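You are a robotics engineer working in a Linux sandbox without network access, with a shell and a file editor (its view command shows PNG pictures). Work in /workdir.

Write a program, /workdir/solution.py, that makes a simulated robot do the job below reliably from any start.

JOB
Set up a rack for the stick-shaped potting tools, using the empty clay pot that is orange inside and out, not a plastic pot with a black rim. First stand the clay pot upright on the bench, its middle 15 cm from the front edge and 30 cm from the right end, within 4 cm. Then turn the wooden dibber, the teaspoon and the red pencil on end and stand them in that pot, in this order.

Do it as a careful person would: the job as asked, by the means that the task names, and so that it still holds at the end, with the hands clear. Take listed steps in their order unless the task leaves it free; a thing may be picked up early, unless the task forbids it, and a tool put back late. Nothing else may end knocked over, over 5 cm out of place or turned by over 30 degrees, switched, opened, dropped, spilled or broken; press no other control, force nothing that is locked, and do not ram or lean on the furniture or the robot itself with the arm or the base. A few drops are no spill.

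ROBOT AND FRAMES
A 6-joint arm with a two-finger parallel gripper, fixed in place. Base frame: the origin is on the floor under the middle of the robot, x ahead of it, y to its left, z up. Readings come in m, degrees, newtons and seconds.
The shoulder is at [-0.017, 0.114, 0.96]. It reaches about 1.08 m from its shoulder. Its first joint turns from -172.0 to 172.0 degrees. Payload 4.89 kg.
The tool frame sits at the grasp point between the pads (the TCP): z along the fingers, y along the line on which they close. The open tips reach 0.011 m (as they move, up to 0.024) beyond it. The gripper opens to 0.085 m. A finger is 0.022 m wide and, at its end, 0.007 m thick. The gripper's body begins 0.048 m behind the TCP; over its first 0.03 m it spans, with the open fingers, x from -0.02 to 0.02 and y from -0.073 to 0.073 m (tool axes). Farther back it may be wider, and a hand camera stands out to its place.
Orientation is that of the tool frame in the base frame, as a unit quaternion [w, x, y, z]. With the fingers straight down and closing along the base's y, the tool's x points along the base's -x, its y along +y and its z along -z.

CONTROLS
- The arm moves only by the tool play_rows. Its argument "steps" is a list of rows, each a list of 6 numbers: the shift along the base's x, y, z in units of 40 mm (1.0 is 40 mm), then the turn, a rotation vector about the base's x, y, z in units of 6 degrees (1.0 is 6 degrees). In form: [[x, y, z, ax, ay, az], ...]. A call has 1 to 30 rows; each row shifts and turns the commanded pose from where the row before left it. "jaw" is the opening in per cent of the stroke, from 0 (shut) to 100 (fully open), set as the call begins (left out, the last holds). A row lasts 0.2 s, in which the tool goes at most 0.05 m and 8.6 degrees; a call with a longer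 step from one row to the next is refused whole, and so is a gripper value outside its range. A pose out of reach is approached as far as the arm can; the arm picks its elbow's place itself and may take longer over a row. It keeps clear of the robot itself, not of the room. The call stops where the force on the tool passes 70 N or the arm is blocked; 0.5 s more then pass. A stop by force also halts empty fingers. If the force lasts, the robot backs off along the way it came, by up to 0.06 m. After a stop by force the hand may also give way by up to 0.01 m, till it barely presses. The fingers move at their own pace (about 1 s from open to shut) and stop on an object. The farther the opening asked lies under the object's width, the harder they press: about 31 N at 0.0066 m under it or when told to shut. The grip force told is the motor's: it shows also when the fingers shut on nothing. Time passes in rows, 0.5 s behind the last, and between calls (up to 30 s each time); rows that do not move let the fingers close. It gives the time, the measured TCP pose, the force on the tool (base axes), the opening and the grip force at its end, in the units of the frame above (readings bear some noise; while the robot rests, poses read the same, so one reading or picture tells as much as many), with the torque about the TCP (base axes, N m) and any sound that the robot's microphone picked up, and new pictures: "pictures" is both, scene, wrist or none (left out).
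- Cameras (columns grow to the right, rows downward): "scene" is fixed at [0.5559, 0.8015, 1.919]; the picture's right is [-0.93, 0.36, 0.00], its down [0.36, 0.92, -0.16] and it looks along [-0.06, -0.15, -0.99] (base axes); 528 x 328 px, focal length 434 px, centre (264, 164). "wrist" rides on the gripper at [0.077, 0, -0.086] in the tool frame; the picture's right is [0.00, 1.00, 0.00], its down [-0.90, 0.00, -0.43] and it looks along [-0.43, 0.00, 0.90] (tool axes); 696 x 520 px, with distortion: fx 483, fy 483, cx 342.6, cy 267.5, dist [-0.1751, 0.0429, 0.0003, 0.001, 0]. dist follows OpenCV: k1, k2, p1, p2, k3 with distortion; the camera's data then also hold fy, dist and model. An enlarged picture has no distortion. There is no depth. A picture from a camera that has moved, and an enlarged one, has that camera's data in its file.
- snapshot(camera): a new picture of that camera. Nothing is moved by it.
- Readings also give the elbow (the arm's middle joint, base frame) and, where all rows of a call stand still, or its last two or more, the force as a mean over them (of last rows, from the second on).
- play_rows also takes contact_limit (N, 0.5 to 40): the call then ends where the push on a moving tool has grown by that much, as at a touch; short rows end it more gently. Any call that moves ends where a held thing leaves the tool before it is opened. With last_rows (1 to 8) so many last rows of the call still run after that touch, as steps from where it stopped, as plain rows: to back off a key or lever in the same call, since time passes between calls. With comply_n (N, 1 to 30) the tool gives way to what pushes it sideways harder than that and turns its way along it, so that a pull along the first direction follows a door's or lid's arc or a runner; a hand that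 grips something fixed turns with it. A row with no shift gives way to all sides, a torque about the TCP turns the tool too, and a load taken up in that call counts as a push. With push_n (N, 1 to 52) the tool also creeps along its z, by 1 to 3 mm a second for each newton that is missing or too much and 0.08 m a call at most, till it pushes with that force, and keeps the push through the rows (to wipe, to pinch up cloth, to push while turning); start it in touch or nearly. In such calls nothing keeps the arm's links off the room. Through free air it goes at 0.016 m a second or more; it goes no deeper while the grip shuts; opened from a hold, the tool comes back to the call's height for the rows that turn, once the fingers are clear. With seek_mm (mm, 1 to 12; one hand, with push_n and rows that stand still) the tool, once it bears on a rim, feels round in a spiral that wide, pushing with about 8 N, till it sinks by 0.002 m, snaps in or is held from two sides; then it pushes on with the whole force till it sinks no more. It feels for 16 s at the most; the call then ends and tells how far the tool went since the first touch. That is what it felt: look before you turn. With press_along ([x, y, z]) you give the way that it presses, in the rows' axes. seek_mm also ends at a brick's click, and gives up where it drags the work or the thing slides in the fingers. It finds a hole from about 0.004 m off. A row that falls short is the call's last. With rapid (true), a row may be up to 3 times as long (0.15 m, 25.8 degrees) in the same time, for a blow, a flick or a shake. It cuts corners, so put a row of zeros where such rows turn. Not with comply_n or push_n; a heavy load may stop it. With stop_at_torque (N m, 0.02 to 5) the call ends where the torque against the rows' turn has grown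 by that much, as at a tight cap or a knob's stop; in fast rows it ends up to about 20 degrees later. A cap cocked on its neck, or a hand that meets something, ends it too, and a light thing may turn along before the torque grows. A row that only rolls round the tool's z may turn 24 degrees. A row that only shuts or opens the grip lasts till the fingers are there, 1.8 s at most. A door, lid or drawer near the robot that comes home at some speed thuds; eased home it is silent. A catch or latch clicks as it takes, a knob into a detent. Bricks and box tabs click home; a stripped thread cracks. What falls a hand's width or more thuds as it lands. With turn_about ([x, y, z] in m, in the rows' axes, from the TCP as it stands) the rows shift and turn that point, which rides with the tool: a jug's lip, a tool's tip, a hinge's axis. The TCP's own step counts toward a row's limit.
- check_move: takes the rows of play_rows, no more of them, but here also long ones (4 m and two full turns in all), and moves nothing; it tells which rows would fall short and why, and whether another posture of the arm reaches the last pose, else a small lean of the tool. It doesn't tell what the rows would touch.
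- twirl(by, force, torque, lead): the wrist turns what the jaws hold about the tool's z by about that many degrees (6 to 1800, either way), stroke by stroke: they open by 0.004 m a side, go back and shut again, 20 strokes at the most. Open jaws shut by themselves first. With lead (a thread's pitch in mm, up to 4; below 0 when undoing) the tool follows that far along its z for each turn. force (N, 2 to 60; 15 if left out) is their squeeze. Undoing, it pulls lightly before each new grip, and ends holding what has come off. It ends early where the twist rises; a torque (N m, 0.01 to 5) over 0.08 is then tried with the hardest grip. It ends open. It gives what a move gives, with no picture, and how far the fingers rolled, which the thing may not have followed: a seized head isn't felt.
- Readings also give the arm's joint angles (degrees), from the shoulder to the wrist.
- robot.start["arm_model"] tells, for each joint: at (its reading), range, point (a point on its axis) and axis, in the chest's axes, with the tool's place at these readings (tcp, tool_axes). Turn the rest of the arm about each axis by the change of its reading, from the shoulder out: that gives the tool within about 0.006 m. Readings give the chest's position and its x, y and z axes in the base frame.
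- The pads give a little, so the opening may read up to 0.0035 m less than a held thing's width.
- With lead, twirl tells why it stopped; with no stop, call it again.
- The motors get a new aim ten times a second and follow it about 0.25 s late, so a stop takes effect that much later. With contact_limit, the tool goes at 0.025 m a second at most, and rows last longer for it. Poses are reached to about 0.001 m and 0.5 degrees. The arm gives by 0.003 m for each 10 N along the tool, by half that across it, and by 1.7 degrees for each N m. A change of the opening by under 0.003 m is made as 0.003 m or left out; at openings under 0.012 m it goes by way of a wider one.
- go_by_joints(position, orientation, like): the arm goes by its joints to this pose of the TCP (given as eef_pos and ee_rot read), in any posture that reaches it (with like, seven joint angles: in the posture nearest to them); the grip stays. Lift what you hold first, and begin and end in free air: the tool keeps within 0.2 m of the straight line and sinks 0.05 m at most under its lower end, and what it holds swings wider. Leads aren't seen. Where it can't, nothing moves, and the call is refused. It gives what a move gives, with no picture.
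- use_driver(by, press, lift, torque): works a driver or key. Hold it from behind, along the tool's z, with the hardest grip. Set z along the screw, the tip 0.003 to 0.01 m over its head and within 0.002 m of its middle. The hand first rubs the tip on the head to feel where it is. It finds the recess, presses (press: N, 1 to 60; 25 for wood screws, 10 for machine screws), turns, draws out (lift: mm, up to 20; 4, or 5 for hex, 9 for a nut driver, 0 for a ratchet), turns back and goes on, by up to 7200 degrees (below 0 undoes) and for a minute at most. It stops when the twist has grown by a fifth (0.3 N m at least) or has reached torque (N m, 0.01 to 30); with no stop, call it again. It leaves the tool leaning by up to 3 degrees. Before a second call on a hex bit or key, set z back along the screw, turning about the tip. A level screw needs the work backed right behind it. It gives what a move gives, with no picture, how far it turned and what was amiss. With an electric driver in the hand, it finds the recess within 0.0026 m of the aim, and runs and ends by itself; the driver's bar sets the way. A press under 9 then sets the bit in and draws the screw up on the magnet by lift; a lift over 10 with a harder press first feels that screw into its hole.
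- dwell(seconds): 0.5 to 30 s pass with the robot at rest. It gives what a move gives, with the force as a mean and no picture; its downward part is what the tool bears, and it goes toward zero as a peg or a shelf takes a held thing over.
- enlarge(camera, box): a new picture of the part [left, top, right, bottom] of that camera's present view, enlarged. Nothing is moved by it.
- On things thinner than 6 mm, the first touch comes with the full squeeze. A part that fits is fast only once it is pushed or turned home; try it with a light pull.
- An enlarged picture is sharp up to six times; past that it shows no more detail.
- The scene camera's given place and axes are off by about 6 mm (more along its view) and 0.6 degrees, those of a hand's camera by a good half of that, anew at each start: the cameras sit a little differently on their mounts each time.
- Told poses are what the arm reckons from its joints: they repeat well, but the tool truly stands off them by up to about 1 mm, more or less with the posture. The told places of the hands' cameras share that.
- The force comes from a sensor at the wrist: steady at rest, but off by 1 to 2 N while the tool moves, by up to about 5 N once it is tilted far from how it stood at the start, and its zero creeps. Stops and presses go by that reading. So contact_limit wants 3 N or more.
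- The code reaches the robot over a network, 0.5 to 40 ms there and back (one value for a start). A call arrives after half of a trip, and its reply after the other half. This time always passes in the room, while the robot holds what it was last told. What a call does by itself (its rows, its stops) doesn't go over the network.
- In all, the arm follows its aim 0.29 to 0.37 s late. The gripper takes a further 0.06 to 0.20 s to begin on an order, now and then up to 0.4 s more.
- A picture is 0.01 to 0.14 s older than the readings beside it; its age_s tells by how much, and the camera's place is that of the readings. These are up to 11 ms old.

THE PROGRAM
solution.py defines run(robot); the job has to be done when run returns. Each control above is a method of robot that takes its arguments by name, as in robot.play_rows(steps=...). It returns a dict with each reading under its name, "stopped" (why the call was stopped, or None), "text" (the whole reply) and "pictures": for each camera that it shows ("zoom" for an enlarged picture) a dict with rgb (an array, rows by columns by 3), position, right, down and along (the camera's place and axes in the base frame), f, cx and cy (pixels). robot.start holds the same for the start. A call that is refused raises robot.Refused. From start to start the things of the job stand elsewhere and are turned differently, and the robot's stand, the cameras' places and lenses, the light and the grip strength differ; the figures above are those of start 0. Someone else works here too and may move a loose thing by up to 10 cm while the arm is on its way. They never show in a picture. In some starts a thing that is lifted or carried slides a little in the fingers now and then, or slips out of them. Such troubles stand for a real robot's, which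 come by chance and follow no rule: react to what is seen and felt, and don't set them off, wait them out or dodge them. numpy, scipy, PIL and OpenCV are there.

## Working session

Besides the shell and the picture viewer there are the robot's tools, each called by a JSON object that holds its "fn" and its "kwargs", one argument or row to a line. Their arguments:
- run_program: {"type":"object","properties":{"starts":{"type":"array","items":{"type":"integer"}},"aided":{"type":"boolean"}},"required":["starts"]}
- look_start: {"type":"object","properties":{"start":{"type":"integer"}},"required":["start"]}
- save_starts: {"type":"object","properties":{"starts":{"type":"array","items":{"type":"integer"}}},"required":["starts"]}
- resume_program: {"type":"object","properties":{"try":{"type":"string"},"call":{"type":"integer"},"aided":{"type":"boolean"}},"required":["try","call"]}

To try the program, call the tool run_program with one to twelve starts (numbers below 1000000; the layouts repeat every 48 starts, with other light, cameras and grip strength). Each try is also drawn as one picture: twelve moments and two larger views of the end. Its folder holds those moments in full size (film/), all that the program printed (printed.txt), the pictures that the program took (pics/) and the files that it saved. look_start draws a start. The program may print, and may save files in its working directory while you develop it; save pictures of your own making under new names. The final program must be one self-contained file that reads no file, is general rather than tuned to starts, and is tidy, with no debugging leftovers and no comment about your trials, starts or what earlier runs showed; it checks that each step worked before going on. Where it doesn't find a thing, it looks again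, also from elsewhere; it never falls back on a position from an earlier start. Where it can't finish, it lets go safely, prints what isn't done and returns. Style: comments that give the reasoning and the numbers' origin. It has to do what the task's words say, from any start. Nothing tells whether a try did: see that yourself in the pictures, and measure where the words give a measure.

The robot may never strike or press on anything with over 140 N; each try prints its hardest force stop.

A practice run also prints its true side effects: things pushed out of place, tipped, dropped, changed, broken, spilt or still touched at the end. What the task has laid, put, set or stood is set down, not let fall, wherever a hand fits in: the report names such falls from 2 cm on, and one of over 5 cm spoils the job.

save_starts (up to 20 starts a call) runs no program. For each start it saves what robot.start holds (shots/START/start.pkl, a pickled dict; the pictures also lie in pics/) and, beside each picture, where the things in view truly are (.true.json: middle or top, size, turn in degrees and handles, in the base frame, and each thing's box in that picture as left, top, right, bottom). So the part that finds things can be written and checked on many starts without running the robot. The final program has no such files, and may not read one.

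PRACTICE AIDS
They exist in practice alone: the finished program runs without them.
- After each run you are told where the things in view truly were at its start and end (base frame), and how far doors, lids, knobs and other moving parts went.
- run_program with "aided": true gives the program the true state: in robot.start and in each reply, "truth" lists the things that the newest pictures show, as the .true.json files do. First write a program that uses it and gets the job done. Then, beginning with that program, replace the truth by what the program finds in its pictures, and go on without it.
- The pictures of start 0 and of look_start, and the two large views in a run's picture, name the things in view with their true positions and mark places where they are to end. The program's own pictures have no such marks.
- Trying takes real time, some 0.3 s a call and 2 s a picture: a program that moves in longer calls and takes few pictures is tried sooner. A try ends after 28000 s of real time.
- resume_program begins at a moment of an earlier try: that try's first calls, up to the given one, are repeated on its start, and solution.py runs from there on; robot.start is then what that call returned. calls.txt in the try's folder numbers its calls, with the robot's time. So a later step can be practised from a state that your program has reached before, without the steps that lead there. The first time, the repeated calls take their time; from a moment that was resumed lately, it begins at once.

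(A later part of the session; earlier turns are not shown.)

```bash
cd /workdir && cp tmp/final_candidate.py solution.py && sed -n 1,420p tmp/final_candidate.py
```

```text
"""Stand the clay pot in its place, then the dibber, the teaspoon and the pencil in it.

The hand camera finds the bench's corner and the things, by the steps in colour round their
outlines, and measures each again from close by before it is taken. The pot is carried by its rim.
A stick is pinched near one end, turned on end and lowered till its foot is felt on the pot's
floor; one that lies badly for this is first laid down better. The fingers' opening and a look
into the pot tell whether a step has worked. If not, the thing is looked for and taken again.
"""

import itertools

import cv2
import numpy as np
from scipy import ndimage, optimize
from scipy.spatial.transform import Rotation, Slerp

UP = np.array([0.0, 0.0, 1.0])


# ---------------------------------------------------------------------------------------------
# Small geometry helpers. Lengths are in metres, angles in degrees; all take stacked arguments.
# ---------------------------------------------------------------------------------------------

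def dot(a, b):
    return np.sum(a * b, axis=-1)


def norm(a):
    return np.linalg.norm(a, axis=-1)


def unit(a):
    return a / np.maximum(norm(a), 1e-9)[..., None]


def sin(angle):
    return np.sin(np.radians(angle))


def cos(angle):
    return np.cos(np.radians(angle))


def atan2(y, x):
    return np.degrees(np.arctan2(y, x))


def wrap(angle):
    return (angle + 180.0) % 360.0 - 180.0


def heading(angle):
    """The level unit vector at this angle from the base's x."""
    return np.stack([cos(angle), sin(angle), np.zeros(np.shape(angle))], axis=-1)


def mix(a, b, angle):
    """The unit vector a, turned by this angle toward the unit vector b square to it."""
    return a * cos(angle)[..., None] + b * sin(angle)[..., None]


def frame(y, z):
    """The rotation matrix with these y and z axes."""
    y, z = np.broadcast_arrays(y, z)
    return np.stack([np.cross(y, z), y, z], axis=-1)


def apply(R, v):
    return np.einsum("...ij,...j->...i", R, v)


def combos(*choices):
    """Every combination of the choices, as one flat array for each."""
    return [a.ravel() for a in np.meshgrid(*choices, indexing="ij")]


def segment_distance(points, a, b):
    """Distance of points from the segment a-b, and the share of the way at which it is least."""
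    share = np.clip(dot(points - a, b - a) / max(dot(b - a, b - a), 1e-12), 0.0, 1.0)
    return norm(points - a - share[..., None] * (b - a)), share


# ---------------------------------------------------------------------------------------------
# The arm and the hand
# ---------------------------------------------------------------------------------------------

STROKE = 0.085       # the gripper's full opening
PAD_HALF = 0.011     # half a finger's width


def tip_length(gap):
    """How far the fingertips reach beyond the TCP at an opening (felt against a flat top)."""
    return np.interp(gap, [0.017, 0.030, 0.047, 0.064, 0.085],
                     [0.0240, 0.0235, 0.0215, 0.0179, 0.0108])


def tip_depth(R, gap):
    """How far the lowest corner of the fingertips (0.007 thick) lies under the TCP."""
    return (-R[..., 2, 2] * tip_length(gap) + np.abs(R[..., 2, 0]) * PAD_HALF
            + np.abs(R[..., 2, 1]) * (gap / 2 + 0.007))


def hand_balls(gap):
    """The hand as rows of (x, y, z, radius) in the tool frame: (the fingers, all the rest).

    The outline is read from enlarged pictures of the hand."""
    tip, half = tip_length(gap), gap / 2
    fingers, body = [], []
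    for side in (-1, 1):
        for x in (-0.0075, 0.0, 0.0075):
            fingers.append((x, side * (half + 0.0035), tip - 0.0035, 0.0045))
        for x, back in itertools.product((-0.005, 0.005), (0.012, 0.022, 0.032)):
            fingers.append((x, side * (half + 0.0065), tip - back, 0.0075))
        body += [(0, side * (half + 0.010), tip - 0.044, 0.016),            # the linkage
                 (0, side * (half + 0.024), tip - 0.050, 0.015),
                 (0, side * (0.038 + 0.28 * gap), -0.045 - 0.15 * gap, 0.016),
                 (0, side * (0.052 + 0.16 * gap), -0.066 - 0.20 * gap, 0.016),
                 (0, side * (0.008 + 0.20 * gap), -0.045, 0.021),
                 (0, side * 0.018, -0.068, 0.024), (0, side * 0.022, -0.090, 0.024),  # the palm
                 (side * 0.020, 0, -0.113, 0.022), (0, side * 0.020, -0.113, 0.022)]
    body += [(0, 0, z, 0.043) for z in (-0.135, -0.17, -0.205)]             # the round neck
    body += [(-0.038, 0, -0.092, 0.024), (-0.038, 0, -0.110, 0.024),        # a box on its back
             (0.083, 0, -0.098, 0.023), (0.055, 0, -0.110, 0.012)]          # camera and bracket
    return np.array(fingers), np.array(body)


class Arm:
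    """Closed-form kinematics of the six joints, in the posture it starts in (elbow up)."""

    def __init__(self, start):
        model = start["arm_model"]
        point = np.array(model["point"]) + start["chest position"]
        tcp = np.array(model["tcp"]) + start["chest position"]
        left, along = np.array(model["axis"][1]), np.array(model["axis"][6])
        self.base = point[0]
        self.upper = norm(np.cross(point[3] - point[1], left))
        self.fore = norm(np.cross(point[4] - point[3], left))
        self.side = dot(point[5] - point[0], left)
        self.crank = norm(np.cross(point[6] - point[5], along))
        self.hand = dot(tcp - point[5], along)
        # Keep 3 degrees off the joints' ends, and away from a straight elbow and a straight
        # wrist, where small steps of the tool need large steps of the joints.
        ranges = np.delete(np.array(model["range"], float), 2, axis=0)
        self.low, self.high = ranges[:, 0] + 3, ranges[:, 1] - 3
        self.low[2], self.low[4], self.high[4] = 9.0, 25.0, 155.0

    def chain(self, q):
        """Elbow, the three wrist housings, and the TCP's place and turn, at joint angles q."""
        q1, q2, q3, q4, q5, q6 = np.moveaxis(q, -1, 0)
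        out, left = heading(q1), heading(q1 + 90)
        pitch = q4 - q2 - q3
        elbow = self.base + self.upper * mix(UP, out, q2)
        first = elbow + self.fore * mix(UP, out, q2 + q3)
        second = first + self.side * left
        crank = mix(out, UP, pitch)
        third = second + self.crank * crank
        z = mix(left, mix(-UP, out, pitch), q5)
        x = mix(-crank, np.cross(crank, z), q6)
        return elbow, first, second, third, third + self.hand * z, frame(np.cross(z, x), z)

    def pose(self, q):
        return self.chain(q)[4:]

    def joints(self, p, R):
        """The joint angles for a pose of the TCP, and whether the arm can take them."""
        z = R[..., 2]
        wrist = p - self.hand * z - self.base
        level = np.maximum(norm(wrist[..., :2]), self.side + 1e-6)
        q1 = atan2(wrist[..., 1], wrist[..., 0]) - np.degrees(np.arcsin(self.side / level))
        out, left = heading(q1), heading(q1 + 90)
        q5 = np.degrees(np.arccos(np.clip(dot(z, left), -1, 1)))
        pitch = atan2(dot(z, out), -z[..., 2])
        crank = mix(out, UP, pitch)
        q6 = atan2(dot(R[..., 0], np.cross(crank, z)), -dot(R[..., 0], crank))
        ahead, high = dot(wrist - self.crank * crank, out), (wrist - self.crank * crank)[..., 2]
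        bend = ((ahead ** 2 + high ** 2 - self.upper ** 2 - self.fore ** 2)
                / (2 * self.upper * self.fore))
        q3 = np.degrees(np.arccos(np.clip(bend, -1, 1)))
        q2 = atan2(ahead, high) - atan2(self.fore * sin(q3), self.upper + self.fore * cos(q3))
        q = np.stack([q1, q2, q3, pitch + q2 + q3, q5, q6], axis=-1)
        return q, np.all((q >= self.low) & (q <= self.high), axis=-1) & (np.abs(pitch) < 100)

    def balls(self, q, gap):
        """(centres, radii) of the balls that cover the fingers, and of those for the rest."""
        elbow, first, second, third, p, R = self.chain(q)
        fingers, body = hand_balls(gap)
        links = [third, third - 0.03 * R[..., 2], second, (first + second) / 2, first]
        links += [first + share * (elbow - first) for share in (0.15, 0.3, 0.45, 0.6, 0.8)]
        fingers_at, body_at = (p[..., None, :] + apply(R[..., None, :, :], part[:, :3])
                               for part in (fingers, body))
        # The wrist housings and the forearm are some 0.09 m thick and end in caps.
        return ((fingers_at, fingers[:, 3]),
                (np.concatenate([body_at, np.stack(links, axis=-2)], axis=-2),
                 np.concatenate([body[:, 3], [0.055, 0.05, 0.065, 0.05, 0.065], [0.05] * 5])))


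# ---------------------------------------------------------------------------------------------
# The bench and the things on it. Sizes are read from enlarged pictures of them.
# ---------------------------------------------------------------------------------------------

BENCH_HEIGHT = 0.80                    # by its make; every grasp and set-down feels for the top
GOAL_LEFT, GOAL_BACK = 0.30, 0.15      # the pot's place, from the right end and the front edge

POT = "clay pot"
POT_HEIGHT, POT_FLOOR = 0.100, 0.006
POT_OUTER, POT_INNER = 0.0555, 0.051   # radii of the rim
POT_LEAN = 4.0                         # of the collar, outward
# The middle of the pot's 0.005 m wall as (radius, height): the taper, the ledge, the collar.
POT_WALL = np.array([[0.0325, 0.004], [0.0455, 0.073], [0.0515, 0.076], [0.0528, 0.0975]])


class Bench:
    """The bench top, by its front right corner and the way from the front edge to the back."""

    def __init__(self, corner, back):
        self.corner = np.array(corner, float)
        self.axes = np.array([np.cross(UP, back), back, UP])
        self.left, self.back, self.top = self.axes[0], self.axes[1], self.corner[2]

    def point(self, left, back, up=0.0):
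        return self.corner + np.stack(np.broadcast_arrays(left, back, up), axis=-1) @ self.axes

    def local(self, points):
        """(left of the right end, back from the front edge, above the top) of the points."""
        return np.moveaxis((points - self.corner) @ self.axes.T, -1, 0)

    def under(self, point):
        return point - (point[2] - self.top) * UP

    def distance(self, points):
        """From the bench, taken to run on to the right and to carry handles 0.04 m in front."""
        _, back, up = self.local(points)
        return block_distance(-0.04 - back, up)

    def clutter_distance(self, points):
        """From the crowded back of the bench: tall things (a mister, plant pots) stand from
        0.36 m back, low ones (a saucer, a socket) from 0.29 m back near the right end."""
        left, back, up = self.local(points)
        return np.minimum(block_distance(0.36 - back, up - 0.20),
                          block_distance(0.29 - back, up - 0.07, left - 0.33))


def block_distance(*beyond):
    """Signed distance from a block, given how far a point lies beyond each of its faces."""
    beyond = np.stack(beyond, axis=-1)
    return norm(np.maximum(beyond, 0)) + np.minimum(beyond.max(axis=-1), 0)


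def pot_distance(points, pot):
    """From the wall of the pot whose foot's middle is at pot."""
    flat = np.stack([norm((points - pot)[..., :2]), (points - pot)[..., 2]], axis=-1)
    return np.min([segment_distance(flat, a, b)[0] for a, b in zip(POT_WALL, POT_WALL[1:])],
                  axis=0) - 0.0025


class Kind:
    """A kind of stick. Places along it count from its butt toward its point (or bowl).

    shape: rows of (place, half width, height of its middle as it lies), in mm.
    holds: rows of (place in mm, cost, least tilt of the fingers toward the far end) for holding
        it to stand it on that end. The pot is 94 mm deep, so that end is 100 mm away or more.
    grips: places in mm at which it may be held just to move it on the bench."""

    def __init__(self, name, thickness, shape, holds, grips):
        self.name, self.thickness = name, thickness / 1000
        self.shape = np.array(shape, float).T / 1000
        self.holds = [(place / 1000, cost, tilt) for place, cost, tilt in holds]
        self.grips = np.array(grips) / 1000
        self.length = self.shape[0, -1]
        self.places = np.linspace(0, self.length, 21)
        self.radii = self.radius(self.places)

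    def __str__(self):
        return self.name

    def radius(self, place):
        return np.interp(place, self.shape[0], self.shape[1])

    def height(self, place):
        return np.interp(place, self.shape[0], self.shape[2])


DIBBER = Kind("wooden dibber", 23,
              [(0, 6, 14), (3, 8, 14), (12, 11, 13), (30, 11.5, 12), (48, 11, 11),
               (56, 9, 10.5), (62, 8, 10), (70, 9, 10), (95, 8.3, 8.5), (111, 7.2, 7.2),
               (120, 6, 6.5), (130, 4, 6), (140, 2, 5)],
              holds=[(20, 0.0, -10), (30, 0.5, -10), (112, 2.0, -10)], grips=[28, 42, 80, 100])
# The spoon's flat handle rises from the bench, and only a tilted pad gets enough of its edge.
SPOON = Kind("teaspoon", 12,
             [(0, 3, 2), (3, 4.7, 1.5), (20, 4.5, 1.5), (50, 3.2, 6), (80, 1.8, 12), (88, 2, 13),
              (92, 7, 11), (100, 12.3, 10), (113, 14.5, 10), (128, 12, 10), (137, 6.5, 11),
              (141, 1, 11)],
             holds=[(36, 0.0, 20), (42, 0.0, 10)], grips=[42, 60])
PENCIL = Kind("red pencil", 8, [(0, 3.7, 3.7), (158, 3.7, 3.7), (172, 0.8, 3.7)],
              holds=[(42, 0.2, -10), (56, 0.3, -10), (116, 0.2, -10), (130, 0.0, -10)],
              grips=[20, 50, 86, 120, 145])


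class Stick:
    """A stick as a row of balls from its butt to its point."""

    def __init__(self, kind, line):
        self.kind, self.line = kind, line
        self.middle = line[len(line) // 2]
        self.yaw = atan2(*(line[-1] - line[0])[1::-1])

    @classmethod
    def lying(cls, kind, spot, yaw):
        """The stick whose middle lies over this spot of the bench top."""
        return cls(kind, lying_line(kind, spot, yaw))

    def distance(self, points):
        gap, share = segment_distance(points, self.line[0], self.line[-1])
        return gap - self.kind.radius(share * self.kind.length)


class Leaning(Stick):
    """A stick that leans on the pot's rim at a bearing. Its foot is not seen: it is where it was
    put, a little to that side, or it has slid across the floor. Both are kept clear of."""

    def __init__(self, kind, pot, bearing, point_down):
        order, out = slice(None, None, -1 if point_down else 1), heading(bearing)
        at_rim = POT_INNER - np.interp(POT_HEIGHT, kind.places, kind.radii[order])
        lines = []
        for toward in (0.014, -0.024):
            foot = pot + toward * out + POT_FLOOR * UP
            up = unit(pot + at_rim * out + POT_HEIGHT * UP - foot)
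            lines.append((foot + kind.places[:, None] * up)[order])
        super().__init__(kind, lines[0])
        self.slid = Stick(kind, lines[1])

    def distance(self, points):
        return np.minimum(super().distance(points), self.slid.distance(points))


def lying_line(kind, spot, yaw):
    along = (kind.places - kind.length / 2)[:, None] * heading(yaw)[..., None, :]
    return spot[..., None, :] + along + kind.height(kind.places)[:, None] * UP


class World:
    """What is known of the bench: where the pot stands and where each stick lies or stands."""

    def __init__(self, bench):
        self.bench = bench
        self.pot = None
        self.sticks = {}

    def distance(self, points, radii, skip=()):
        """The least room between balls and the things; skip holds kinds, POT, "bench" or
        "clutter" to leave out."""
        gaps = [stick.distance(points) for kind, stick in self.sticks.items() if kind not in skip]
        if "bench" not in skip:
            gaps.append(self.bench.distance(points))
        if "clutter" not in skip:
            gaps.append(self.bench.clutter_distance(points))
        if self.pot is not None and POT not in skip:
            gaps.append(pot_distance(points, self.pot))
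        return np.min(np.min(gaps + [np.ones(points.shape[:-1])], axis=0) - radii, axis=-1)


# ---------------------------------------------------------------------------------------------
# Seeing. A thing is known by the steps in colour across its outline. Colours are compared as
# differences of logarithms, which the strength and the cast of the light drop out of.
# ---------------------------------------------------------------------------------------------

# Weights for log(red, green, blue), scaled so that a clear step from the wood to the thing is 1.
BRIGHT = np.array([1, 1, 1]) / 0.90     # the dibber's back, against the shade round it
GREY = np.array([-1, 0, 1]) / 0.20      # steel, against wood
PINK = np.array([1, -2, 1]) / 0.25      # red paint, even under a highlight
ORANGE = np.array([1, -1, 0]) / 0.25    # clay, in light and in shade
RIM = np.array([3, -2, 0]) / 0.35       # lit clay, against wood and against clay in shade
WARM = np.array([1.53, -0.97, -0.47])   # not scaled: the bench's wood, against the floor


class Pattern:
    """Pairs of points across an outline. Each part is (colour weights, points on the outline as
    along, across and up from the thing's middle, the ways outward there)."""

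    def __init__(self, *parts, round_=True):
        self.tints = np.concatenate([np.broadcast_to(tint, at.shape) for tint, at, _ in parts])
        self.at = np.concatenate([at for _, at, _ in parts])
        self.out = np.concatenate([np.broadcast_to(out, at.shape) for _, at, out in parts])
        self.round = round_

    def pairs(self, spread):
        return np.array([self.at - spread * self.out, self.at + spread * self.out])


def sides(kind, tint, first, last, count, spread=1):
    """The part of a pattern for both sides of a stick, between two places (mm)."""
    place, side = combos(np.linspace(first, last, count) / 1000, [1, -1])
    slope = (kind.radius(place + 0.002) - kind.radius(place - 0.002)) / 0.004
    at = np.stack([place - kind.length / 2, side * kind.radius(place), kind.height(place)], -1)
    return tint, at, spread * unit(np.stack([-slope, side, 0 * side], -1))


def band(kind, tint, place, way, count):
    """The part of a pattern for a step across a stick at a place (mm), falling in this way."""
    place = np.full(count, place / 1000)
    across = np.linspace(-0.4, 0.4, count) * kind.radius(place)
    return tint, np.stack([place - kind.length / 2, across, kind.height(place)], -1), [way, 0, 0]


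def ring(tint, radius, way, count):
    """The part of a pattern for a circle at the height of the pot's rim."""
    out = heading(np.arange(count) * 360 / count)
    return tint, radius * out + POT_HEIGHT * UP, way * out


PATTERNS = {
    DIBBER: Pattern(sides(DIBBER, BRIGHT, 2, 134, 20), band(DIBBER, BRIGHT, 0, -1, 5),
                    *[band(DIBBER, 2 * BRIGHT, groove - way, way, 2)
                      for groove in (111.5, 121.5) for way in (1, -1)]),
    SPOON: Pattern(sides(SPOON, GREY, 4, 84, 11), band(SPOON, GREY, 0, -1, 3),
                   sides(SPOON, -BRIGHT, 93, 138, 9), sides(SPOON, GREY, 104, 122, 4, spread=4)),
    PENCIL: Pattern(sides(PENCIL, PINK, 27, 154, 16), sides(PENCIL, PINK, 3, 6, 2),
                    sides(PENCIL, GREY, 12, 20, 2), band(PENCIL, PINK, 23, -1, 3),
                    band(PENCIL, PINK, 158, 1, 3)),
    POT: Pattern(ring(RIM, POT_OUTER, 1, 36), ring(2 * BRIGHT, POT_INNER, -1, 36),
```

```bash
cd /workdir && cat src/40_sight.py | sed -n 55,261p
```

```text
                   sides(SPOON, -BRIGHT, 93, 138, 9), sides(SPOON, GREY, 104, 122, 4, spread=4)),
    PENCIL: Pattern(sides(PENCIL, PINK, 27, 154, 16), sides(PENCIL, PINK, 3, 6, 2),
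                    sides(PENCIL, GREY, 12, 20, 2), band(PENCIL, PINK, 23, -1, 3),
                    band(PENCIL, PINK, 158, 1, 3)),
    POT: Pattern(ring(RIM, POT_OUTER, 1, 36), ring(2 * BRIGHT, POT_INNER, -1, 36),
                 ring(ORANGE, POT_OUTER, 6, 18), round_=False),
}


class Camera:
    """A camera's place and axes, from a picture's data; given a pose, as seen from that."""

    def __init__(self, picture, p=np.zeros(3), R=np.eye(3)):
        self.position = (picture["position"] - p) @ R
        self.right, self.down, self.along = (picture[way] @ R for way in ("right", "down", "along"))

    def aimed_at(self, height):
        """The point at this height that lies in the picture's middle."""
        return self.position + self.along * (height - self.position[2]) / self.along[2]


class Photo(Camera):
    """A picture that is read at points of the room. Where the hand hides it, it reads NaN."""

    def __init__(self, picture, hidden=()):
        super().__init__(picture)
        self.focal = np.array([picture["f"], picture.get("fy", picture["f"])])
        self.centre = np.array([picture["cx"], picture["cy"]])
        self.dist = picture.get("dist", np.zeros(5))
        # The 8 keeps the grain in the darkest parts from counting as colour.
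        self.log = np.log(cv2.GaussianBlur(picture["rgb"].astype(np.float32), (0, 0), 0.7) + 8)
        for centre, radius in hidden:
            self.hide(centre, radius)

    def pixels(self, points):
        x, y, depth = np.moveaxis((points - self.position) @ np.array(
            [self.right, self.down, self.along]).T, -1, 0)
        x, y = x / np.maximum(depth, 1e-3), y / np.maximum(depth, 1e-3)
        k1, k2, p1, p2, k3 = self.dist
        r = np.minimum(x * x + y * y, 1.5)   # the lens model does not hold far outside the picture
        gain = 1 + r * (k1 + r * (k2 + r * k3))
        bent = np.stack([x * gain + 2 * p1 * x * y + p2 * (r + 2 * x * x),
                         y * gain + 2 * p2 * x * y + p1 * (r + 2 * y * y)], axis=-1)
        return np.clip(self.centre + self.focal * bent, -5000, 5000)

    def hide(self, centre, radius):
        """Blank out a ball."""
        if dot(centre - self.position, self.along) > radius:
            edge = centre + radius * mix(self.right, self.down, np.arange(0.0, 360, 30))
            cv2.fillConvexPoly(self.log, self.pixels(edge).round().astype(np.int32), [np.nan] * 3)

    def colours(self, points):
        """log(red, green, blue) at the points."""
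        at = self.pixels(points).astype(np.float32).reshape(-1, points.shape[-2], 2)
        return np.concatenate([cv2.remap(self.log, at[row:row + 30000], None, cv2.INTER_LINEAR,
                                         borderValue=[np.nan] * 3)
                               for row in range(0, len(at), 30000)]).reshape(points.shape)

    def steps(self, pattern, spot, yaw):
        """How well each pair fits (-1 to 1, NaN if unseen) a thing lying at spot, turned by yaw."""
        along = heading(yaw)
        # A round thing's outline lies square to the line of sight.
        across = unit(np.cross(self.position - spot if pattern.round else UP, along))
        axes = np.stack(np.broadcast_arrays(along, across, UP), axis=-2)
        inner, outer = (self.colours(spot[..., None, :] + points @ axes)
                        for points in pattern.pairs(0.0016))
        return np.tanh(dot(inner - outer, pattern.tints))

    def refine(self, pattern, spot, yaw, span=0.014):
        """(score, spot, yaw) of the best fit nearby, on ever finer grids. Along a stick it looks
        farther, by span, since only the ends and marks tell that place."""
        grid = np.linspace(-1, 1, 7)
        along, across, turn = combos(np.arange(-span, span + 0.001, 0.002), 0.005 * grid,
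                                     grid if pattern.round else [0.0])
        for scale in (1.0, 0.4, 0.15):
            spots = spot + scale * (np.outer(along, heading(yaw))
                                    + np.outer(across, heading(yaw + 90)))
            yaws = yaw + scale * 4 * turn
            scores = np.nansum(self.steps(pattern, spots, yaws), axis=-1) / len(pattern.at)
            best = np.argmax(scores)
            spot, yaw = spots[best], yaws[best]
        return scores[best], spot, yaw

    def agrees(self, pattern, spot, yaw):
        """Whether the thing is seen at this place, or too little of that is in view to tell."""
        score, spot, yaw = self.refine(pattern, spot, yaw, 0.008)
        seen = np.isfinite(self.steps(pattern, spot, yaw)).mean()
        # A stick that was pushed along itself still fits in part, but better farther on.
        farther = self.refine(pattern, spot, yaw, 0.10)[0]
        return seen < 0.4 or score > 0.33 * seen and score > farther - 0.15

    def fit_distance(self, pattern, spot):
        """Move the camera along its view till a thing of known size fits best. Gives (score, spot,
        how far it was moved); a camera's told place is least sure along its view."""
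        told, shifts, fits = self.position, np.arange(-0.016, 0.017, 0.002), []
        for shift in shifts:
            self.position = told + shift * self.along
            fits.append(self.refine(pattern, self.refine(pattern, spot, 0.0)[1], 0.0))
        # The scores level off round the best, so take the middle of the best ones.
        shift = np.average(shifts, weights=np.exp([50 * fit[0] for fit in fits]))
        self.position = told + shift * self.along
        return *fits[np.argmin(np.abs(shifts - shift))][:2], shift

    def wood(self, colours):
        """From -1 for floor to 1 for wood. The bench is the warmest large thing in view; the floor
        is 0.15 to 0.3 cooler."""
        bound = np.nanpercentile(self.log[::4, ::4] @ WARM, 85) - 0.11
        return np.nan_to_num(np.tanh((colours @ WARM - bound) / 0.05))

    def wooden(self, points, bench):
        """Whether the points are nearly as warm as the bench's open front. The dibber is within
        0.15 of it; the lit front edge and white things, as pale and narrow, are 0.35 cooler."""
        grid = combos(np.arange(0.01, 1.4, 0.01), np.arange(0.01, 0.25, 0.01))
        front = self.colours(bench.point(*grid))
        return np.nanmean(self.colours(points) @ WARM) > np.nanmedian(front @ WARM) - 0.22

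    def search(self, pattern, bench, lefts, backs):
        """The best (score, spot, yaw) for a thing between these bounds on the bench, best first.

        The picture is drawn anew as seen from straight above, 1 mm to the pixel; every second
        pixel is tried as the middle, at every 4 degrees."""
        height, pad = pattern.at[:, 2].mean(), 100
        left, back = (np.arange(1000 * low - pad, 1000 * high + pad) / 1000
                      for low, high in (lefts, backs))
        plan = self.colours(bench.point(left[:, None], back, height))
        if np.isnan(plan).all():
            return []
        plan = np.where(np.isnan(plan), np.nanmedian(plan[::5, ::5], axis=(0, 1)), plan)
        plan = cv2.GaussianBlur(plan, (0, 0), 1.0)
        tints, which = np.unique(pattern.tints, axis=0, return_inverse=True)
        layers = [plan @ tint for tint in tints.astype(np.float32)]
        rows, columns = len(left) - 2 * pad, len(back) - 2 * pad
        best = np.full(layers[0][:rows:2, :columns:2].shape, -np.inf, np.float32)
        yaws = np.zeros(best.shape)
        for yaw in np.arange(0.0, 360 if pattern.round else 1, 4):
            axes = np.array([heading(yaw), heading(yaw + 90), UP])
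            turned = pattern.pairs(0.0028) @ axes @ bench.axes[:2].T
            total = 0
            for layer, *pair in zip(which.ravel(), *(pad + np.round(1000 * turned).astype(int))):
                inner, outer = (layers[layer][i:i + rows:2, j:j + columns:2] for i, j in pair)
                total = total + np.clip(inner - outer, -1, 1)
            yaws[total > best] = yaw
            best = np.maximum(best, total)
        peaks = np.argwhere(best == ndimage.maximum_filter(best, 7))
        peaks = peaks[np.argsort(-best[tuple(peaks.T)])[:6]]
        fits = [self.refine(pattern, bench.point(left[pad + 2 * i], back[pad + 2 * j]), yaws[i, j])
                for i, j in peaks]
        return sorted(fits, key=lambda fit: -fit[0])


def find_corner(photo, near, facing, reach, turns, step):
    """The bench, by the front right corner of the wood within reach of the point near; the way
    to its back lies within turns of the heading facing. Also gives how well the picture agrees,
    from 0 to 1: wood inside the two edges, none outside them."""
    grid = np.arange(-reach, reach, step)

    def plan(back):
        return photo.colours(Bench(near, heading(back)).point(grid[:, None], grid))

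    def straightness(back):
        """Greatest where the edge, the planks and their grain run exactly along the rows."""
        return np.sum(np.nansum(np.tanh(np.diff(plan(back) @ BRIGHT, axis=1)), axis=0) ** 2)

    back = max(facing + np.arange(-turns, turns + 0.1, 1.0), key=straightness)
    back = max(back + np.arange(-0.8, 0.9, 0.2), key=straightness)
    plane = Bench(near, heading(back))
    wood = photo.wood(plan(back))
    # The front edge: the best step from floor to wood that lies 0.3 to 1 m before the robot.
    rise = np.convolve(wood.sum(axis=0), [1] * 15 + [-1] * 15, "same")
    front = np.argmax(rise * (np.abs(grid - plane.local(np.zeros(3))[1] - 0.65) < 0.35))
    # The right end: where the open strip behind that edge stops being wood.
    strip = wood[:, (grid > grid[front] + 0.02) & (grid < grid[front] + 0.22)].mean(axis=1)
    end = np.argmax(np.cumsum((strip - 0.1)[::-1])[::-1])
    inside = wood[end:end + 60, front:front + 15].mean()
    before = wood[end:end + 60, max(front - 15, 0):front].mean()
    beside = wood[max(end - 15, 0):end, front:front + 60].mean()
    corner = plane.point(grid[end] - step / 2, grid[front] - step / 2)
    return Bench(corner, plane.back), min(inside, -before, -beside)


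def rim_crossings(photo, pot, kinds):
    """The bearings at which these sticks lean on the rim, for those seen in a picture from above.

    The rim looks the same all round, but for the sticks: the dibber is paler than clay, the pencil
    pinker, the spoon darker. Unlike a shadow on the rim, the thin ones also stand out beyond it.
    The dibber is read just inside, since its point may not reach over the rim."""
    bearing = np.arange(0.0, 360, 2)
    found, free = {}, np.ones(len(bearing))
    for kind, tint, radii, width in ((DIBBER, -ORANGE, [0.049], 7),
                                     (PENCIL, 0.7 * PINK, [0.0533, 0.059], 3),
                                     (SPOON, -BRIGHT, [0.0533, 0.059], 3)):
        rings = photo.colours(pot + POT_HEIGHT * UP + np.multiply.outer(radii, heading(bearing)))
        rings = ndimage.uniform_filter1d(np.nan_to_num(rings @ tint), width, mode="wrap")
        ridge = ndimage.white_tophat(rings, (1, 4 * width), mode="wrap")
        strength = ndimage.maximum_filter1d(ridge, 3, mode="wrap").min(axis=0) * free
        if kind in kinds and strength.max() > 1.2:
            found[kind] = bearing[np.argmax(strength + 0.01 * ridge[0])]
            free *= np.abs(wrap(bearing - found[kind])) > 3 * width
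    return found


def hand_photo(picture, p, R, gap):
    """The hand camera's picture, without what the fingers and their links hide."""
    balls = np.concatenate(hand_balls(gap))
    return Photo(picture, zip(p + balls[:, :3] @ R.T, balls[:, 3] + 0.003))
```

```bash
cd /workdir && cat src/50_plan.py src/60_move.py
```

```text
# ---------------------------------------------------------------------------------------------
# Planning. Every choice is a search over the poses that the arm reaches with room to spare; the
# others are ruled out. The costs that rank the rest are weights set by judgement: 1 is a mild
# drawback, such as half the wanted room, or fingers that lean by 20 to 35 degrees.
# ---------------------------------------------------------------------------------------------

HOVER = 0.04        # the hand comes down on a thing, and leaves it, over this height
RIM_HOVER = 0.06    # the same for the pot
ROOM = 0.007        # least room kept beside things: what the hand camera may be off by, and more
RIM_GAP = 0.032     # the opening with which the fingers pass either side of the pot's wall
RELEASE = 0.010     # how much wider than a stick the fingers open in the pot


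class Pose:
    """A planned pose of the TCP with its joint angles, its cost and what else belongs to it.
    A grasp has gap, the opening it begins with, and held, the thing's points in the tool frame."""

    def __init__(self, p, R, q, cost, **more):
        self.p, self.R, self.q, self.cost = p, R, q, cost
        self.__dict__.update(more)


def cheapest(count, cost, **fields):
    """Poses from stacked fields, for the count lowest finite costs."""
    return [Pose(cost=cost[i], **{name: values[i] for name, values in fields.items()})
            for i in np.argsort(cost)[:count] if np.isfinite(cost[i])]


def best_pose(cost, **fields):
    return next(iter(cheapest(1, cost, **fields)), None)


def shortfall(value, wanted):
    """0 where a value is all that is wanted, rising to 1 where it is nothing."""
    return np.clip(1 - value / wanted, 0, None)


def strain(q, start):
    """The cost of a posture: the joints' way there, and an elbow that is nearly straight."""
    return np.abs(q - start) @ [0.002, 0.002, 0.002, 0.004, 0.004, 0.003] + shortfall(q[..., 2], 25)


class Planner:
    """Chooses views, grasps, set-downs and the ways between them. start is the joint angles that
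    the arm comes from, gap the fingers' opening."""

    def __init__(self, arm, world):
        self.arm, self.world = arm, world

    def room(self, q, gap, fingers_skip=(), skip=()):
        """The least room round the arm and hand; the fingers may be let near more things."""
        fingers, body = self.arm.balls(q, gap)
        return np.minimum(self.world.distance(*fingers, skip=(*skip, *fingers_skip)),
                          self.world.distance(*body, skip=skip))

    def sweep(self, p, R, gap, shifts, fingers_skip=(), skip=()):
        """Joint angles at the poses, and the least room over these shifts of them (-1 where one
        is out of reach). Poses that have failed are not looked at again."""
        q, ok = self.arm.joints(p, R)
        room = np.where(ok, 1.0, -1.0)
        for shift in shifts:
            live = np.flatnonzero(room > 0)
            there, ok = self.arm.joints((p + shift)[live], R[live])
            ok &= np.abs(there - q[live])[:, 5] < 90
            room[live] = np.where(ok, np.minimum(room[live],
                                                 self.room(there, gap, fingers_skip, skip)), -1.0)
        return q, room

    def route(self, start, goal, gap, load=None, skip=()):
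        """Joint angles to pass from start to goal, or None. Raising the shoulder lifts the hand
        nearly straight up, so it is raised as far as it takes to pass over everything.
        load is (centres in the tool frame, radii) of what the hand holds."""
        def room(q):
            least = self.room(q, gap, skip=skip)
            if load is None:
                return least
            p, R = self.arm.pose(q)
            held = p[..., None, :] + apply(R[..., None, :, :], load[0])
            return np.minimum(least, self.world.distance(held, load[1], skip=skip))

        ends = room(np.array([start, goal]))
        best, best_lack = None, -0.012    # a tight way will do, if it keeps half the room
        for up, down in sorted(itertools.product((0, 4, 8, 13, 19, 26), repeat=2), key=sum):
            corners = np.array([start, start, goal, goal], float)
            corners[1:3, 1] -= (up, down)
            path = np.concatenate([np.linspace(a, b, 2 + int(np.abs(b - a).max() / 1.5))
                                   for a, b in zip(corners, corners[1:])])
            # 0.025 m of room on the way; near the ends, which may be tight, it has to grow.
            tcp = self.arm.pose(path)[0]
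            wanted = np.minimum(0.025, np.minimum(ends[0] + 0.2 * norm(tcp - tcp[0]),
                                                  ends[1] + 0.2 * norm(tcp - tcp[-1])))
            lack = np.min(room(path) - wanted)
            if lack > -0.002:
                return path
            if lack > best_lack:
                best, best_lack = path, lack
        return best

    def view(self, point, start, camera, distance, side=None, level=False):
        """A pose from which the hand camera looks as steeply as it can down on the point, with
        the point above the open fingers in the picture. side asks for a slanting look from that
        heading, level for the picture's long side to lie along the bench."""
        slant, bearing, spin = combos(np.arange(0.0, 46, 7.5), np.arange(0.0, 360, 30),
                                      np.arange(0.0, 360, 15))
        sight = -mix(UP, heading(bearing), slant)
        across = unit(np.cross(sight, heading(spin)))
        # The fingers hide the picture's lower third, so aim 9 degrees above its middle.
        aim = mix(camera.along, -camera.down, np.float64(9))
        R = frame(across, sight) @ frame(camera.right, aim).T
        p = point - distance * sight - apply(R, camera.position)
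        q, room = self.sweep(p, R, STROKE, [0 * UP])
        cost = strain(q, start) + (slant / 20) ** 2
        if side is not None:
            cost += 12 * norm(sight + mix(UP, heading(side), np.float64(22)))
        if level:
            cost += 10 * np.abs(dot(across, self.world.bench.back))
        return best_pose(np.where(room > 0.03, cost, np.inf), p=p, R=R, q=q)

    def rim_grasp(self, goal, start):
        """The best way to pinch the pot's collar (the pot is wider than the hand opens), with
        the pose that sets the pot down at the goal; or None."""
        bearing, tilt, side, turn = combos(np.arange(0.0, 360, 15), np.arange(-40.0, 41, 10),
                                           [1, -1], [0.0, -25, 25])
        out = heading(bearing)
        wall = mix(UP, out, np.float64(POT_LEAN))
        R = frame(side[:, None] * mix(out, -UP, np.float64(POT_LEAN)),
                  mix(-wall, np.cross(UP, out), tilt))
        # The lowest corner of the pads goes 0.021 m down the collar, which is 0.026 m high.
        corner = cos(tilt) * tip_length(0.0) + np.abs(sin(tilt)) * PAD_HALF
        rim = (POT_OUTER + POT_INNER) / 2 * out + POT_HEIGHT * UP
        hold = (rim + (corner - 0.021)[:, None] * wall
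                - (0.014 * sin(tilt))[:, None] * np.cross(UP, out))
        spin = Rotation.from_rotvec(turn[:, None] * UP, degrees=True).as_matrix()
        p, p_down, R_down = self.world.pot + hold, goal + apply(spin, hold), spin @ R
        q, room = self.sweep(p, R, RIM_GAP, [0 * UP, RIM_HOVER * UP], skip=[POT])
        q_down, room_down = self.sweep(p_down, R_down, RIM_GAP, [0 * UP, RIM_HOVER * UP],
                                       skip=[POT])
        room = np.minimum(room, room_down)
        cost = (strain(q, start) + 2 * strain(q_down, q) + (tilt / 20) ** 2 + np.abs(turn) / 50
                + 2 * shortfall(room, 0.03))
        ok = (room > ROOM) & (np.abs(q - q_down)[:, 5] < 90)
        return best_pose(np.where(ok, cost, np.inf), p=p, R=R, q=q, p_down=p_down, R_down=R_down,
                         held=np.einsum("nji,nj->ni", R, -hold)[:, None],
                         gap=np.full(len(p), RIM_GAP))

    def stick_grasps(self, stick, place, tilts, skews, start, count):
        """Ways to pinch a lying stick at a place along it, with the fingertips on the bench.

        tilt leans the fingers along the stick, toward its point. skew sets the pads askew to it:
        it swings into line as they shut, which brings a far stick lying crosswise in reach."""
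        kind, top = stick.kind, self.world.bench.top
        tilt, skew, side = combos(np.array(tilts, float), np.array(skews, float), [1, -1])
        width, height = 2 * kind.radius(place), kind.height(place)
        # Open wide enough for the stick to lie askew between the pads, and 0.012 m more a side.
        most = np.abs(skew).max()
        gap = min(STROKE, (width + 2 * PAD_HALF * sin(most)) / cos(most) + 0.024)
        ahead = heading(stick.yaw + skew)
        R = frame(side[:, None] * np.cross(UP, ahead), mix(-UP, ahead, tilt))
        # The stick crosses the pads' lowest corner: put the middle of that chord on the place.
        depth = tip_depth(R, width)
        chord = np.minimum(height / np.maximum(np.abs(sin(tilt)), 1e-3), 2 * PAD_HALF)
        lead = ((depth - height) * sin(tilt) - np.sign(tilt) * (PAD_HALF - chord / 2)) / cos(tilt)
        spot = stick.middle + (place - kind.length / 2) * heading(stick.yaw)
        spot[2] = top
        p = spot - lead[:, None] * ahead + depth[:, None] * UP
        # From under the pot's overhanging collar, a stick is drawn out as it is lifted.
        off = min((stick.line - self.world.pot) * [1, 1, 0], key=norm)
        lift = HOVER * UP + max(POT_OUTER + 0.025 - norm(off), 0.0) * unit(off)
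        q, room = self.sweep(p, R, gap, [0 * UP, HOVER * UP, lift], ["bench", "clutter", kind])
        line = lying_line(kind, spot - (place - kind.length / 2) * ahead, stick.yaw + skew)
        room = np.minimum(room, 0.01 + self.world.distance(line, kind.radii, ["bench", kind]))
        cost = (strain(q, start) + 2 * shortfall(room, 0.02) + (tilt / 35) ** 2
                + np.abs(skew) / 10)
        return cheapest(count, np.where(room > ROOM, cost, np.inf), p=p, R=R, q=q, skew=skew,
                        held=np.einsum("nji,nkj->nki", R, line - p[:, None]), tilt=tilt,
                        gap=np.full(len(p), gap), place=np.full(len(p), place), p_up=p + lift)

    def stances(self, kind, point_down, blocked):
        """Ways for a stick to stand in the pot: (foot, way up, bearing of its lean, cost).

        With its foot on the side that it leans to it stands steeply and leaves room for the
        others. Its shaft should all but touch the rim: falling onto it kicks the foot away."""
        pot, radii = self.world.pot, kind.radii[::-1 if point_down else 1]
        bearing, toward, aside, short = combos(np.arange(0.0, 360, 15), [0.010, 0.014, 0.018],
                                               [-0.008, 0, 0.008], [0.0, 0.004, 0.009, 0.016])
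        out = heading(bearing)
        foot = pot + toward[:, None] * out + aside[:, None] * np.cross(UP, out) + POT_FLOOR * UP
        at_rim = POT_INNER - np.interp(POT_HEIGHT, kind.places, radii) - short
        up = unit(pot + at_rim[:, None] * out + POT_HEIGHT * UP - foot)
        line = foot[:, None] + kind.places[:, None] * up[:, None]
        # The spoon's bowl is wide but shallow, and it is stood with its back to the wall.
        radii = np.minimum(radii, kind.thickness / 2)
        wall = np.min(pot_distance(line[:, :10], pot) - radii[:10], axis=-1)
        others = np.min([self.world.distance(line + lift * UP, radii, ["bench", POT, kind])
                         for lift in np.arange(0, 0.13, 0.015)], axis=0)
        cost = (150 * short + 100 * np.abs(aside) + 60 * np.abs(toward - 0.014)
                + 2 * shortfall(wall, 0.003) + 2 * shortfall(others, 0.008)
                + 8 * shortfall(dot(up, out), sin(8.0)))
        for failed in blocked:
            cost += 4 * shortfall(np.abs(wrap(bearing - failed)), 45)
        return foot, up, bearing, cost

    def stand(self, kind, grasp, start, blocked=()):
        """The best pose that stands a stick so grasped in the pot, or None. The hand comes
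        straight down, and leaves backward along its fingers. blocked holds the bearings at which
        the stick has not gone down."""
        point_down = grasp.place < kind.length / 2
        line = grasp.held[::-1 if point_down else 1]
        axis = unit(line[-1] - line[0])
        foot, up, bearing, cost = self.stances(kind, point_down, blocked)
        which, spin = combos(np.arange(len(foot)), np.arange(0.0, 360, 15))
        R = (frame(unit(np.cross(up[which], heading(spin))), up[which])
             @ frame(unit(np.cross(axis, np.cross([0, 1, 0], axis))), axis).T)
        p = foot[which] - apply(R, line[0])
        q, ok = self.arm.joints(p, R)
        cost = cost[which] + strain(q, start) + 2 * shortfall(-R[:, 2, 2], 0.6)
        cost[~ok] = np.inf
        # The foot comes in 0.025 m above the rim and the sticks that stand in the pot.
        tops = [stick.line[:, 2].max() - self.world.pot[2]
                for other, stick in self.world.sticks.items() if other is not kind]
        rise = max([POT_HEIGHT, *tops]) + 0.025
        gap = 2 * kind.radius(grasp.place) + RELEASE
        # The room round the hand only adds to the cost, so the cheapest poses are tried first.
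        best = None
        for batch in np.array_split(np.argsort(cost), 40):
            if cost[batch[0]] >= (best.cost if best else np.inf):
                break
            back = -R[batch, :, 2]
            shifts = [-0.004 * UP, 0.015 * UP, 0.02 * back, 0.035 * UP, 0.04 * back + 0.01 * UP,
                      0.06 * UP, rise * UP]
            room = self.sweep(p[batch], R[batch], gap, shifts, skip=[kind])[1]
            total = np.where(room > 0.003, cost[batch] + 4 * shortfall(room, 0.012), np.inf)
            pose = best_pose(total, p=p[batch], R=R[batch], q=q[batch],
                             bearing=bearing[which[batch]])
            if pose and (best is None or pose.cost < best.cost):
                best, pose.rise, pose.gap = pose, rise, gap
        return best

    def direct_grasp(self, stick, start):
        """The best grasp from which the stick can be stood in the pot at once, or None."""
        kind, grasps = stick.kind, []
        for place, cost, least in kind.holds:
            # Fingers that lean toward the future foot need not come down level at the pot.
            toward = 1 if place < kind.length / 2 else -1
            for grasp in self.stick_grasps(stick, place, toward * np.arange(least, 41, 10),
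                                           [-10, 0, 10], start, 6):
                grasp.cost += cost - toward * grasp.tilt / 40
                grasps.append(grasp)
        best = None
        for grasp in sorted(grasps, key=lambda g: g.cost)[:10]:
            if best is not None and grasp.cost + 1.0 > best.cost:
                break
            stand = self.stand(kind, grasp, grasp.q)
            if stand is not None:
                grasp.cost += stand.cost
                if best is None or grasp.cost < best.cost:
                    best = grasp
        return best

    def fetch_grasp(self, stick, start):
        """The best grasp of any sort, to move a stick that lies badly, or None."""
        tilts, grasps = np.arange(-55, 56, 5), []
        for place, skew in itertools.product(stick.kind.grips, (0, 15, 25, 35, 45, 55)):
            grasps += self.stick_grasps(stick, place, tilts, [-skew, skew], start, 1)
        return min(grasps, key=lambda g: g.cost, default=None)

    def drags(self, stick, length, start):
        """The best way to press on a lying stick with the shut fingertips and draw it this far
        along itself, or None. The hand's narrow side then faces whatever lies beside the stick."""
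        kind, ahead = stick.kind, heading(stick.yaw)
        place, tilt, side = combos(kind.places[2:-3:2], np.arange(-50.0, 51, 10), [1, -1])
        z = mix(-UP, ahead, tilt)
        R = frame(side[:, None] * mix(ahead, UP, tilt), z)
        # The fingertips' lower edge, 0.007 m from their middle, lies across the stick's back.
        back = kind.height(place) + np.minimum(kind.radius(place), kind.thickness / 2)
        edge = (self.world.bench.under(stick.middle) + np.outer(place - kind.length / 2, ahead)
                + np.outer(back, UP))
        p = edge - tip_length(0.0) * z + (0.007 * np.sign(tilt))[:, None] * mix(ahead, UP, tilt)
        pull = length * ahead
        q, room = self.sweep(p, R, 0.0, [0 * UP, HOVER * UP, pull / 2, pull, pull + HOVER * UP],
                             ["bench", kind])
        cost = strain(q, start) + 2 * shortfall(room, 0.02) + (tilt / 35) ** 2
        return best_pose(np.where(room > ROOM, cost, np.inf), p=p, R=R, q=q,
                         pull=np.tile(pull, (len(p), 1)), place=place, tilt=tilt)

    def free(self, stick, start):
        """The best drag for a stick that lies where no grasp fits, or None: one after which it can
        be grasped, or else the one that gets it farthest from the pot."""
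        kind, drags = stick.kind, []
        for length in (0.04, -0.04, 0.07, -0.07, 0.10, -0.10, 0.13, -0.13):
            drawn = Stick(kind, stick.line + length * heading(stick.yaw))
            way = np.linspace(stick.line, drawn.line, 6)[1:]
            if (self.world.distance(way, kind.radii, ["bench", kind]).min() < -0.004
                    or self.world.bench.local(drawn.middle)[:2].min() < 0.04):
                continue
            drag = self.drags(stick, length, start)
            if drag is not None:
                grasp = self.fetch_grasp(drawn, start)
                drag.cost += grasp.cost if grasp else 40 - 100 * norm(drawn.middle - self.world.pot)
                drag.pushed = drawn
                drags.append(drag)
        return min(drags, key=lambda drag: drag.cost, default=None)

    def lay_down(self, kind, grasp, keep_free):
        """Where to lay a fetched stick: on the open bench well in reach, clear of the spot
        keep_free, with its point (or bowl) away from the robot."""
        bench = self.world.bench
        left, back, turn = combos(np.arange(0.10, 1.0, 0.04), [0.10, 0.13, 0.16],
                                  np.arange(-180.0, 180, 15))
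        R = Rotation.from_rotvec(turn[:, None] * UP, degrees=True).as_matrix() @ grasp.R
        line = apply(R[:, None], grasp.held)
        p = bench.point(left, back) - line[:, len(grasp.held) // 2]
        p[:, 2] = grasp.p[2]
        line = line + p[:, None]
        q, room = self.sweep(p, R, grasp.gap, [0 * UP, HOVER * UP], ["bench"], [kind])
        free = np.minimum(self.world.distance(line, kind.radii, ["bench", kind]),
                          norm((line - keep_free)[..., :2]).min(axis=-1) - POT_OUTER)
        # Beyond 0.87 m the elbow is too straight to leave a choice of grasps.
        outward = unit((p - self.arm.base) * [1, 1, 0])
        cost = (strain(q, grasp.q) + 2 * shortfall(room, 0.02) + 4 * shortfall(free, 0.09)
                + 1.5 * (1 - dot(unit(line[:, -1] - line[:, 0]), outward)) + 3 * norm(p - grasp.p)
                + 20 * np.maximum(norm((p - self.arm.base)[:, :2]) - 0.87, 0))
        inside = np.min(bench.local(line)[:2], axis=(0, 2)) > 0.025
        ok = (room > ROOM) & (free > 0.02) & inside & (np.abs(q - grasp.q)[:, 5] < 200)
        return best_pose(np.where(ok, cost, np.inf), p=p, R=R, q=q, line=line)


# ---------------------------------------------------------------------------------------------
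# Moving
# ---------------------------------------------------------------------------------------------

TOUCH = "changed by as much"    # the robot's words for a stop at the contact limit


class Trouble(Exception):
    """A step did not work; the message says what was seen or felt."""


class Driver:
    """Turns poses and joint paths into rows, and keeps the newest readings."""

    def __init__(self, robot, arm):
        self.robot, self.arm = robot, arm
        self.read(robot.start)

    def read(self, reply):
        self.reply = reply
        self.p = np.array(reply["eef_pos"], float)
        self.R = Rotation.from_quat(np.roll(reply["ee_rot"], -1)).as_matrix()
        self.q = self.arm.joints(self.p, self.R)[0]
        self.gap = reply["finger_gap"]

    def play(self, places, turns, **options):
        """One row to each pose. Gives why the robot stopped short, or None."""
        for first in range(0, len(places), 30):
            p = np.concatenate([[self.p], places[first:first + 30]])
            R = np.concatenate([[self.R], turns[first:first + 30]])
            turn = Rotation.from_matrix(R[1:] @ np.swapaxes(R[:-1], 1, 2)).as_rotvec(degrees=True)
            rows = np.hstack([np.diff(p, axis=0) / 0.04, turn / 6.0])
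            try:
                self.read(self.robot.play_rows(steps=rows.tolist(), **options))
            except self.robot.Refused as refusal:
                return str(refusal)
            if self.reply["stopped"]:
                return self.reply["stopped"]
        return None

    def run(self, p, R, pace):
        """Go through closely spaced poses, easing in and out. At pace 1 a row is 0.04 m or 7
        degrees, safely under the 0.05 m and 8.6 degrees allowed."""
        turns = Rotation.from_matrix(R)
        turned = np.degrees((turns[1:] * turns[:-1].inv()).magnitude())
        effort = np.maximum(norm(np.diff(p, axis=0)) / 0.04, turned / 7.0) / pace + 1e-6
        done = np.concatenate([[0.0], np.cumsum(effort)])
        count = int(done[-1]) + 3
        speed = np.minimum(1.0, np.minimum(np.arange(1, count + 1), np.arange(count, 0, -1)) / 3)
        marks = np.minimum(np.cumsum(speed) / speed.sum(), 1.0) * done[-1]
        stopped = self.play(np.stack([np.interp(marks, done, axis) for axis in p.T], axis=-1),
                            Slerp(done, turns)(marks).as_matrix())
        if stopped:
            raise Trouble(stopped)

    def follow(self, path, pace=1.0):
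        self.run(*self.arm.pose(path), pace)

    def line(self, p, R=None, pace=0.4):
        self.run(np.array([self.p, p]), np.array([self.R, self.R if R is None else R]), pace)

    def feel(self, p, R, force=4.0):
        """Go straight toward a pose till something is touched; gives whether it was. 4 N is well
        over the 1 to 2 N by which the sensor strays on the move."""
        share = np.linspace(0, 1, 2 + int(norm(p - self.p) / 0.004))[1:]
        stopped = self.play(self.p + share[:, None] * (p - self.p), np.array([R] * len(share)),
                            contact_limit=force)
        if stopped and TOUCH not in stopped:
            raise Trouble(stopped)
        return bool(stopped)

    def grip(self, gap):
        """Set the opening (0 shuts on whatever is there), and wait for the fingers."""
        self.read(self.robot.play_rows(steps=[[0.0] * 6], jaw=min(100.0, 100 * gap / STROKE)))

    def picture(self, camera):
        return dict(self.robot.snapshot(camera=camera)["pictures"][camera])

    def photo(self, nearer):
        """A new picture from the hand camera, which sits nearer along its view than is told."""
        picture = self.picture("wrist")
        picture["position"] = picture["position"] + nearer * np.asarray(picture["along"])
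        return hand_photo(picture, self.p, self.R, self.gap)
```

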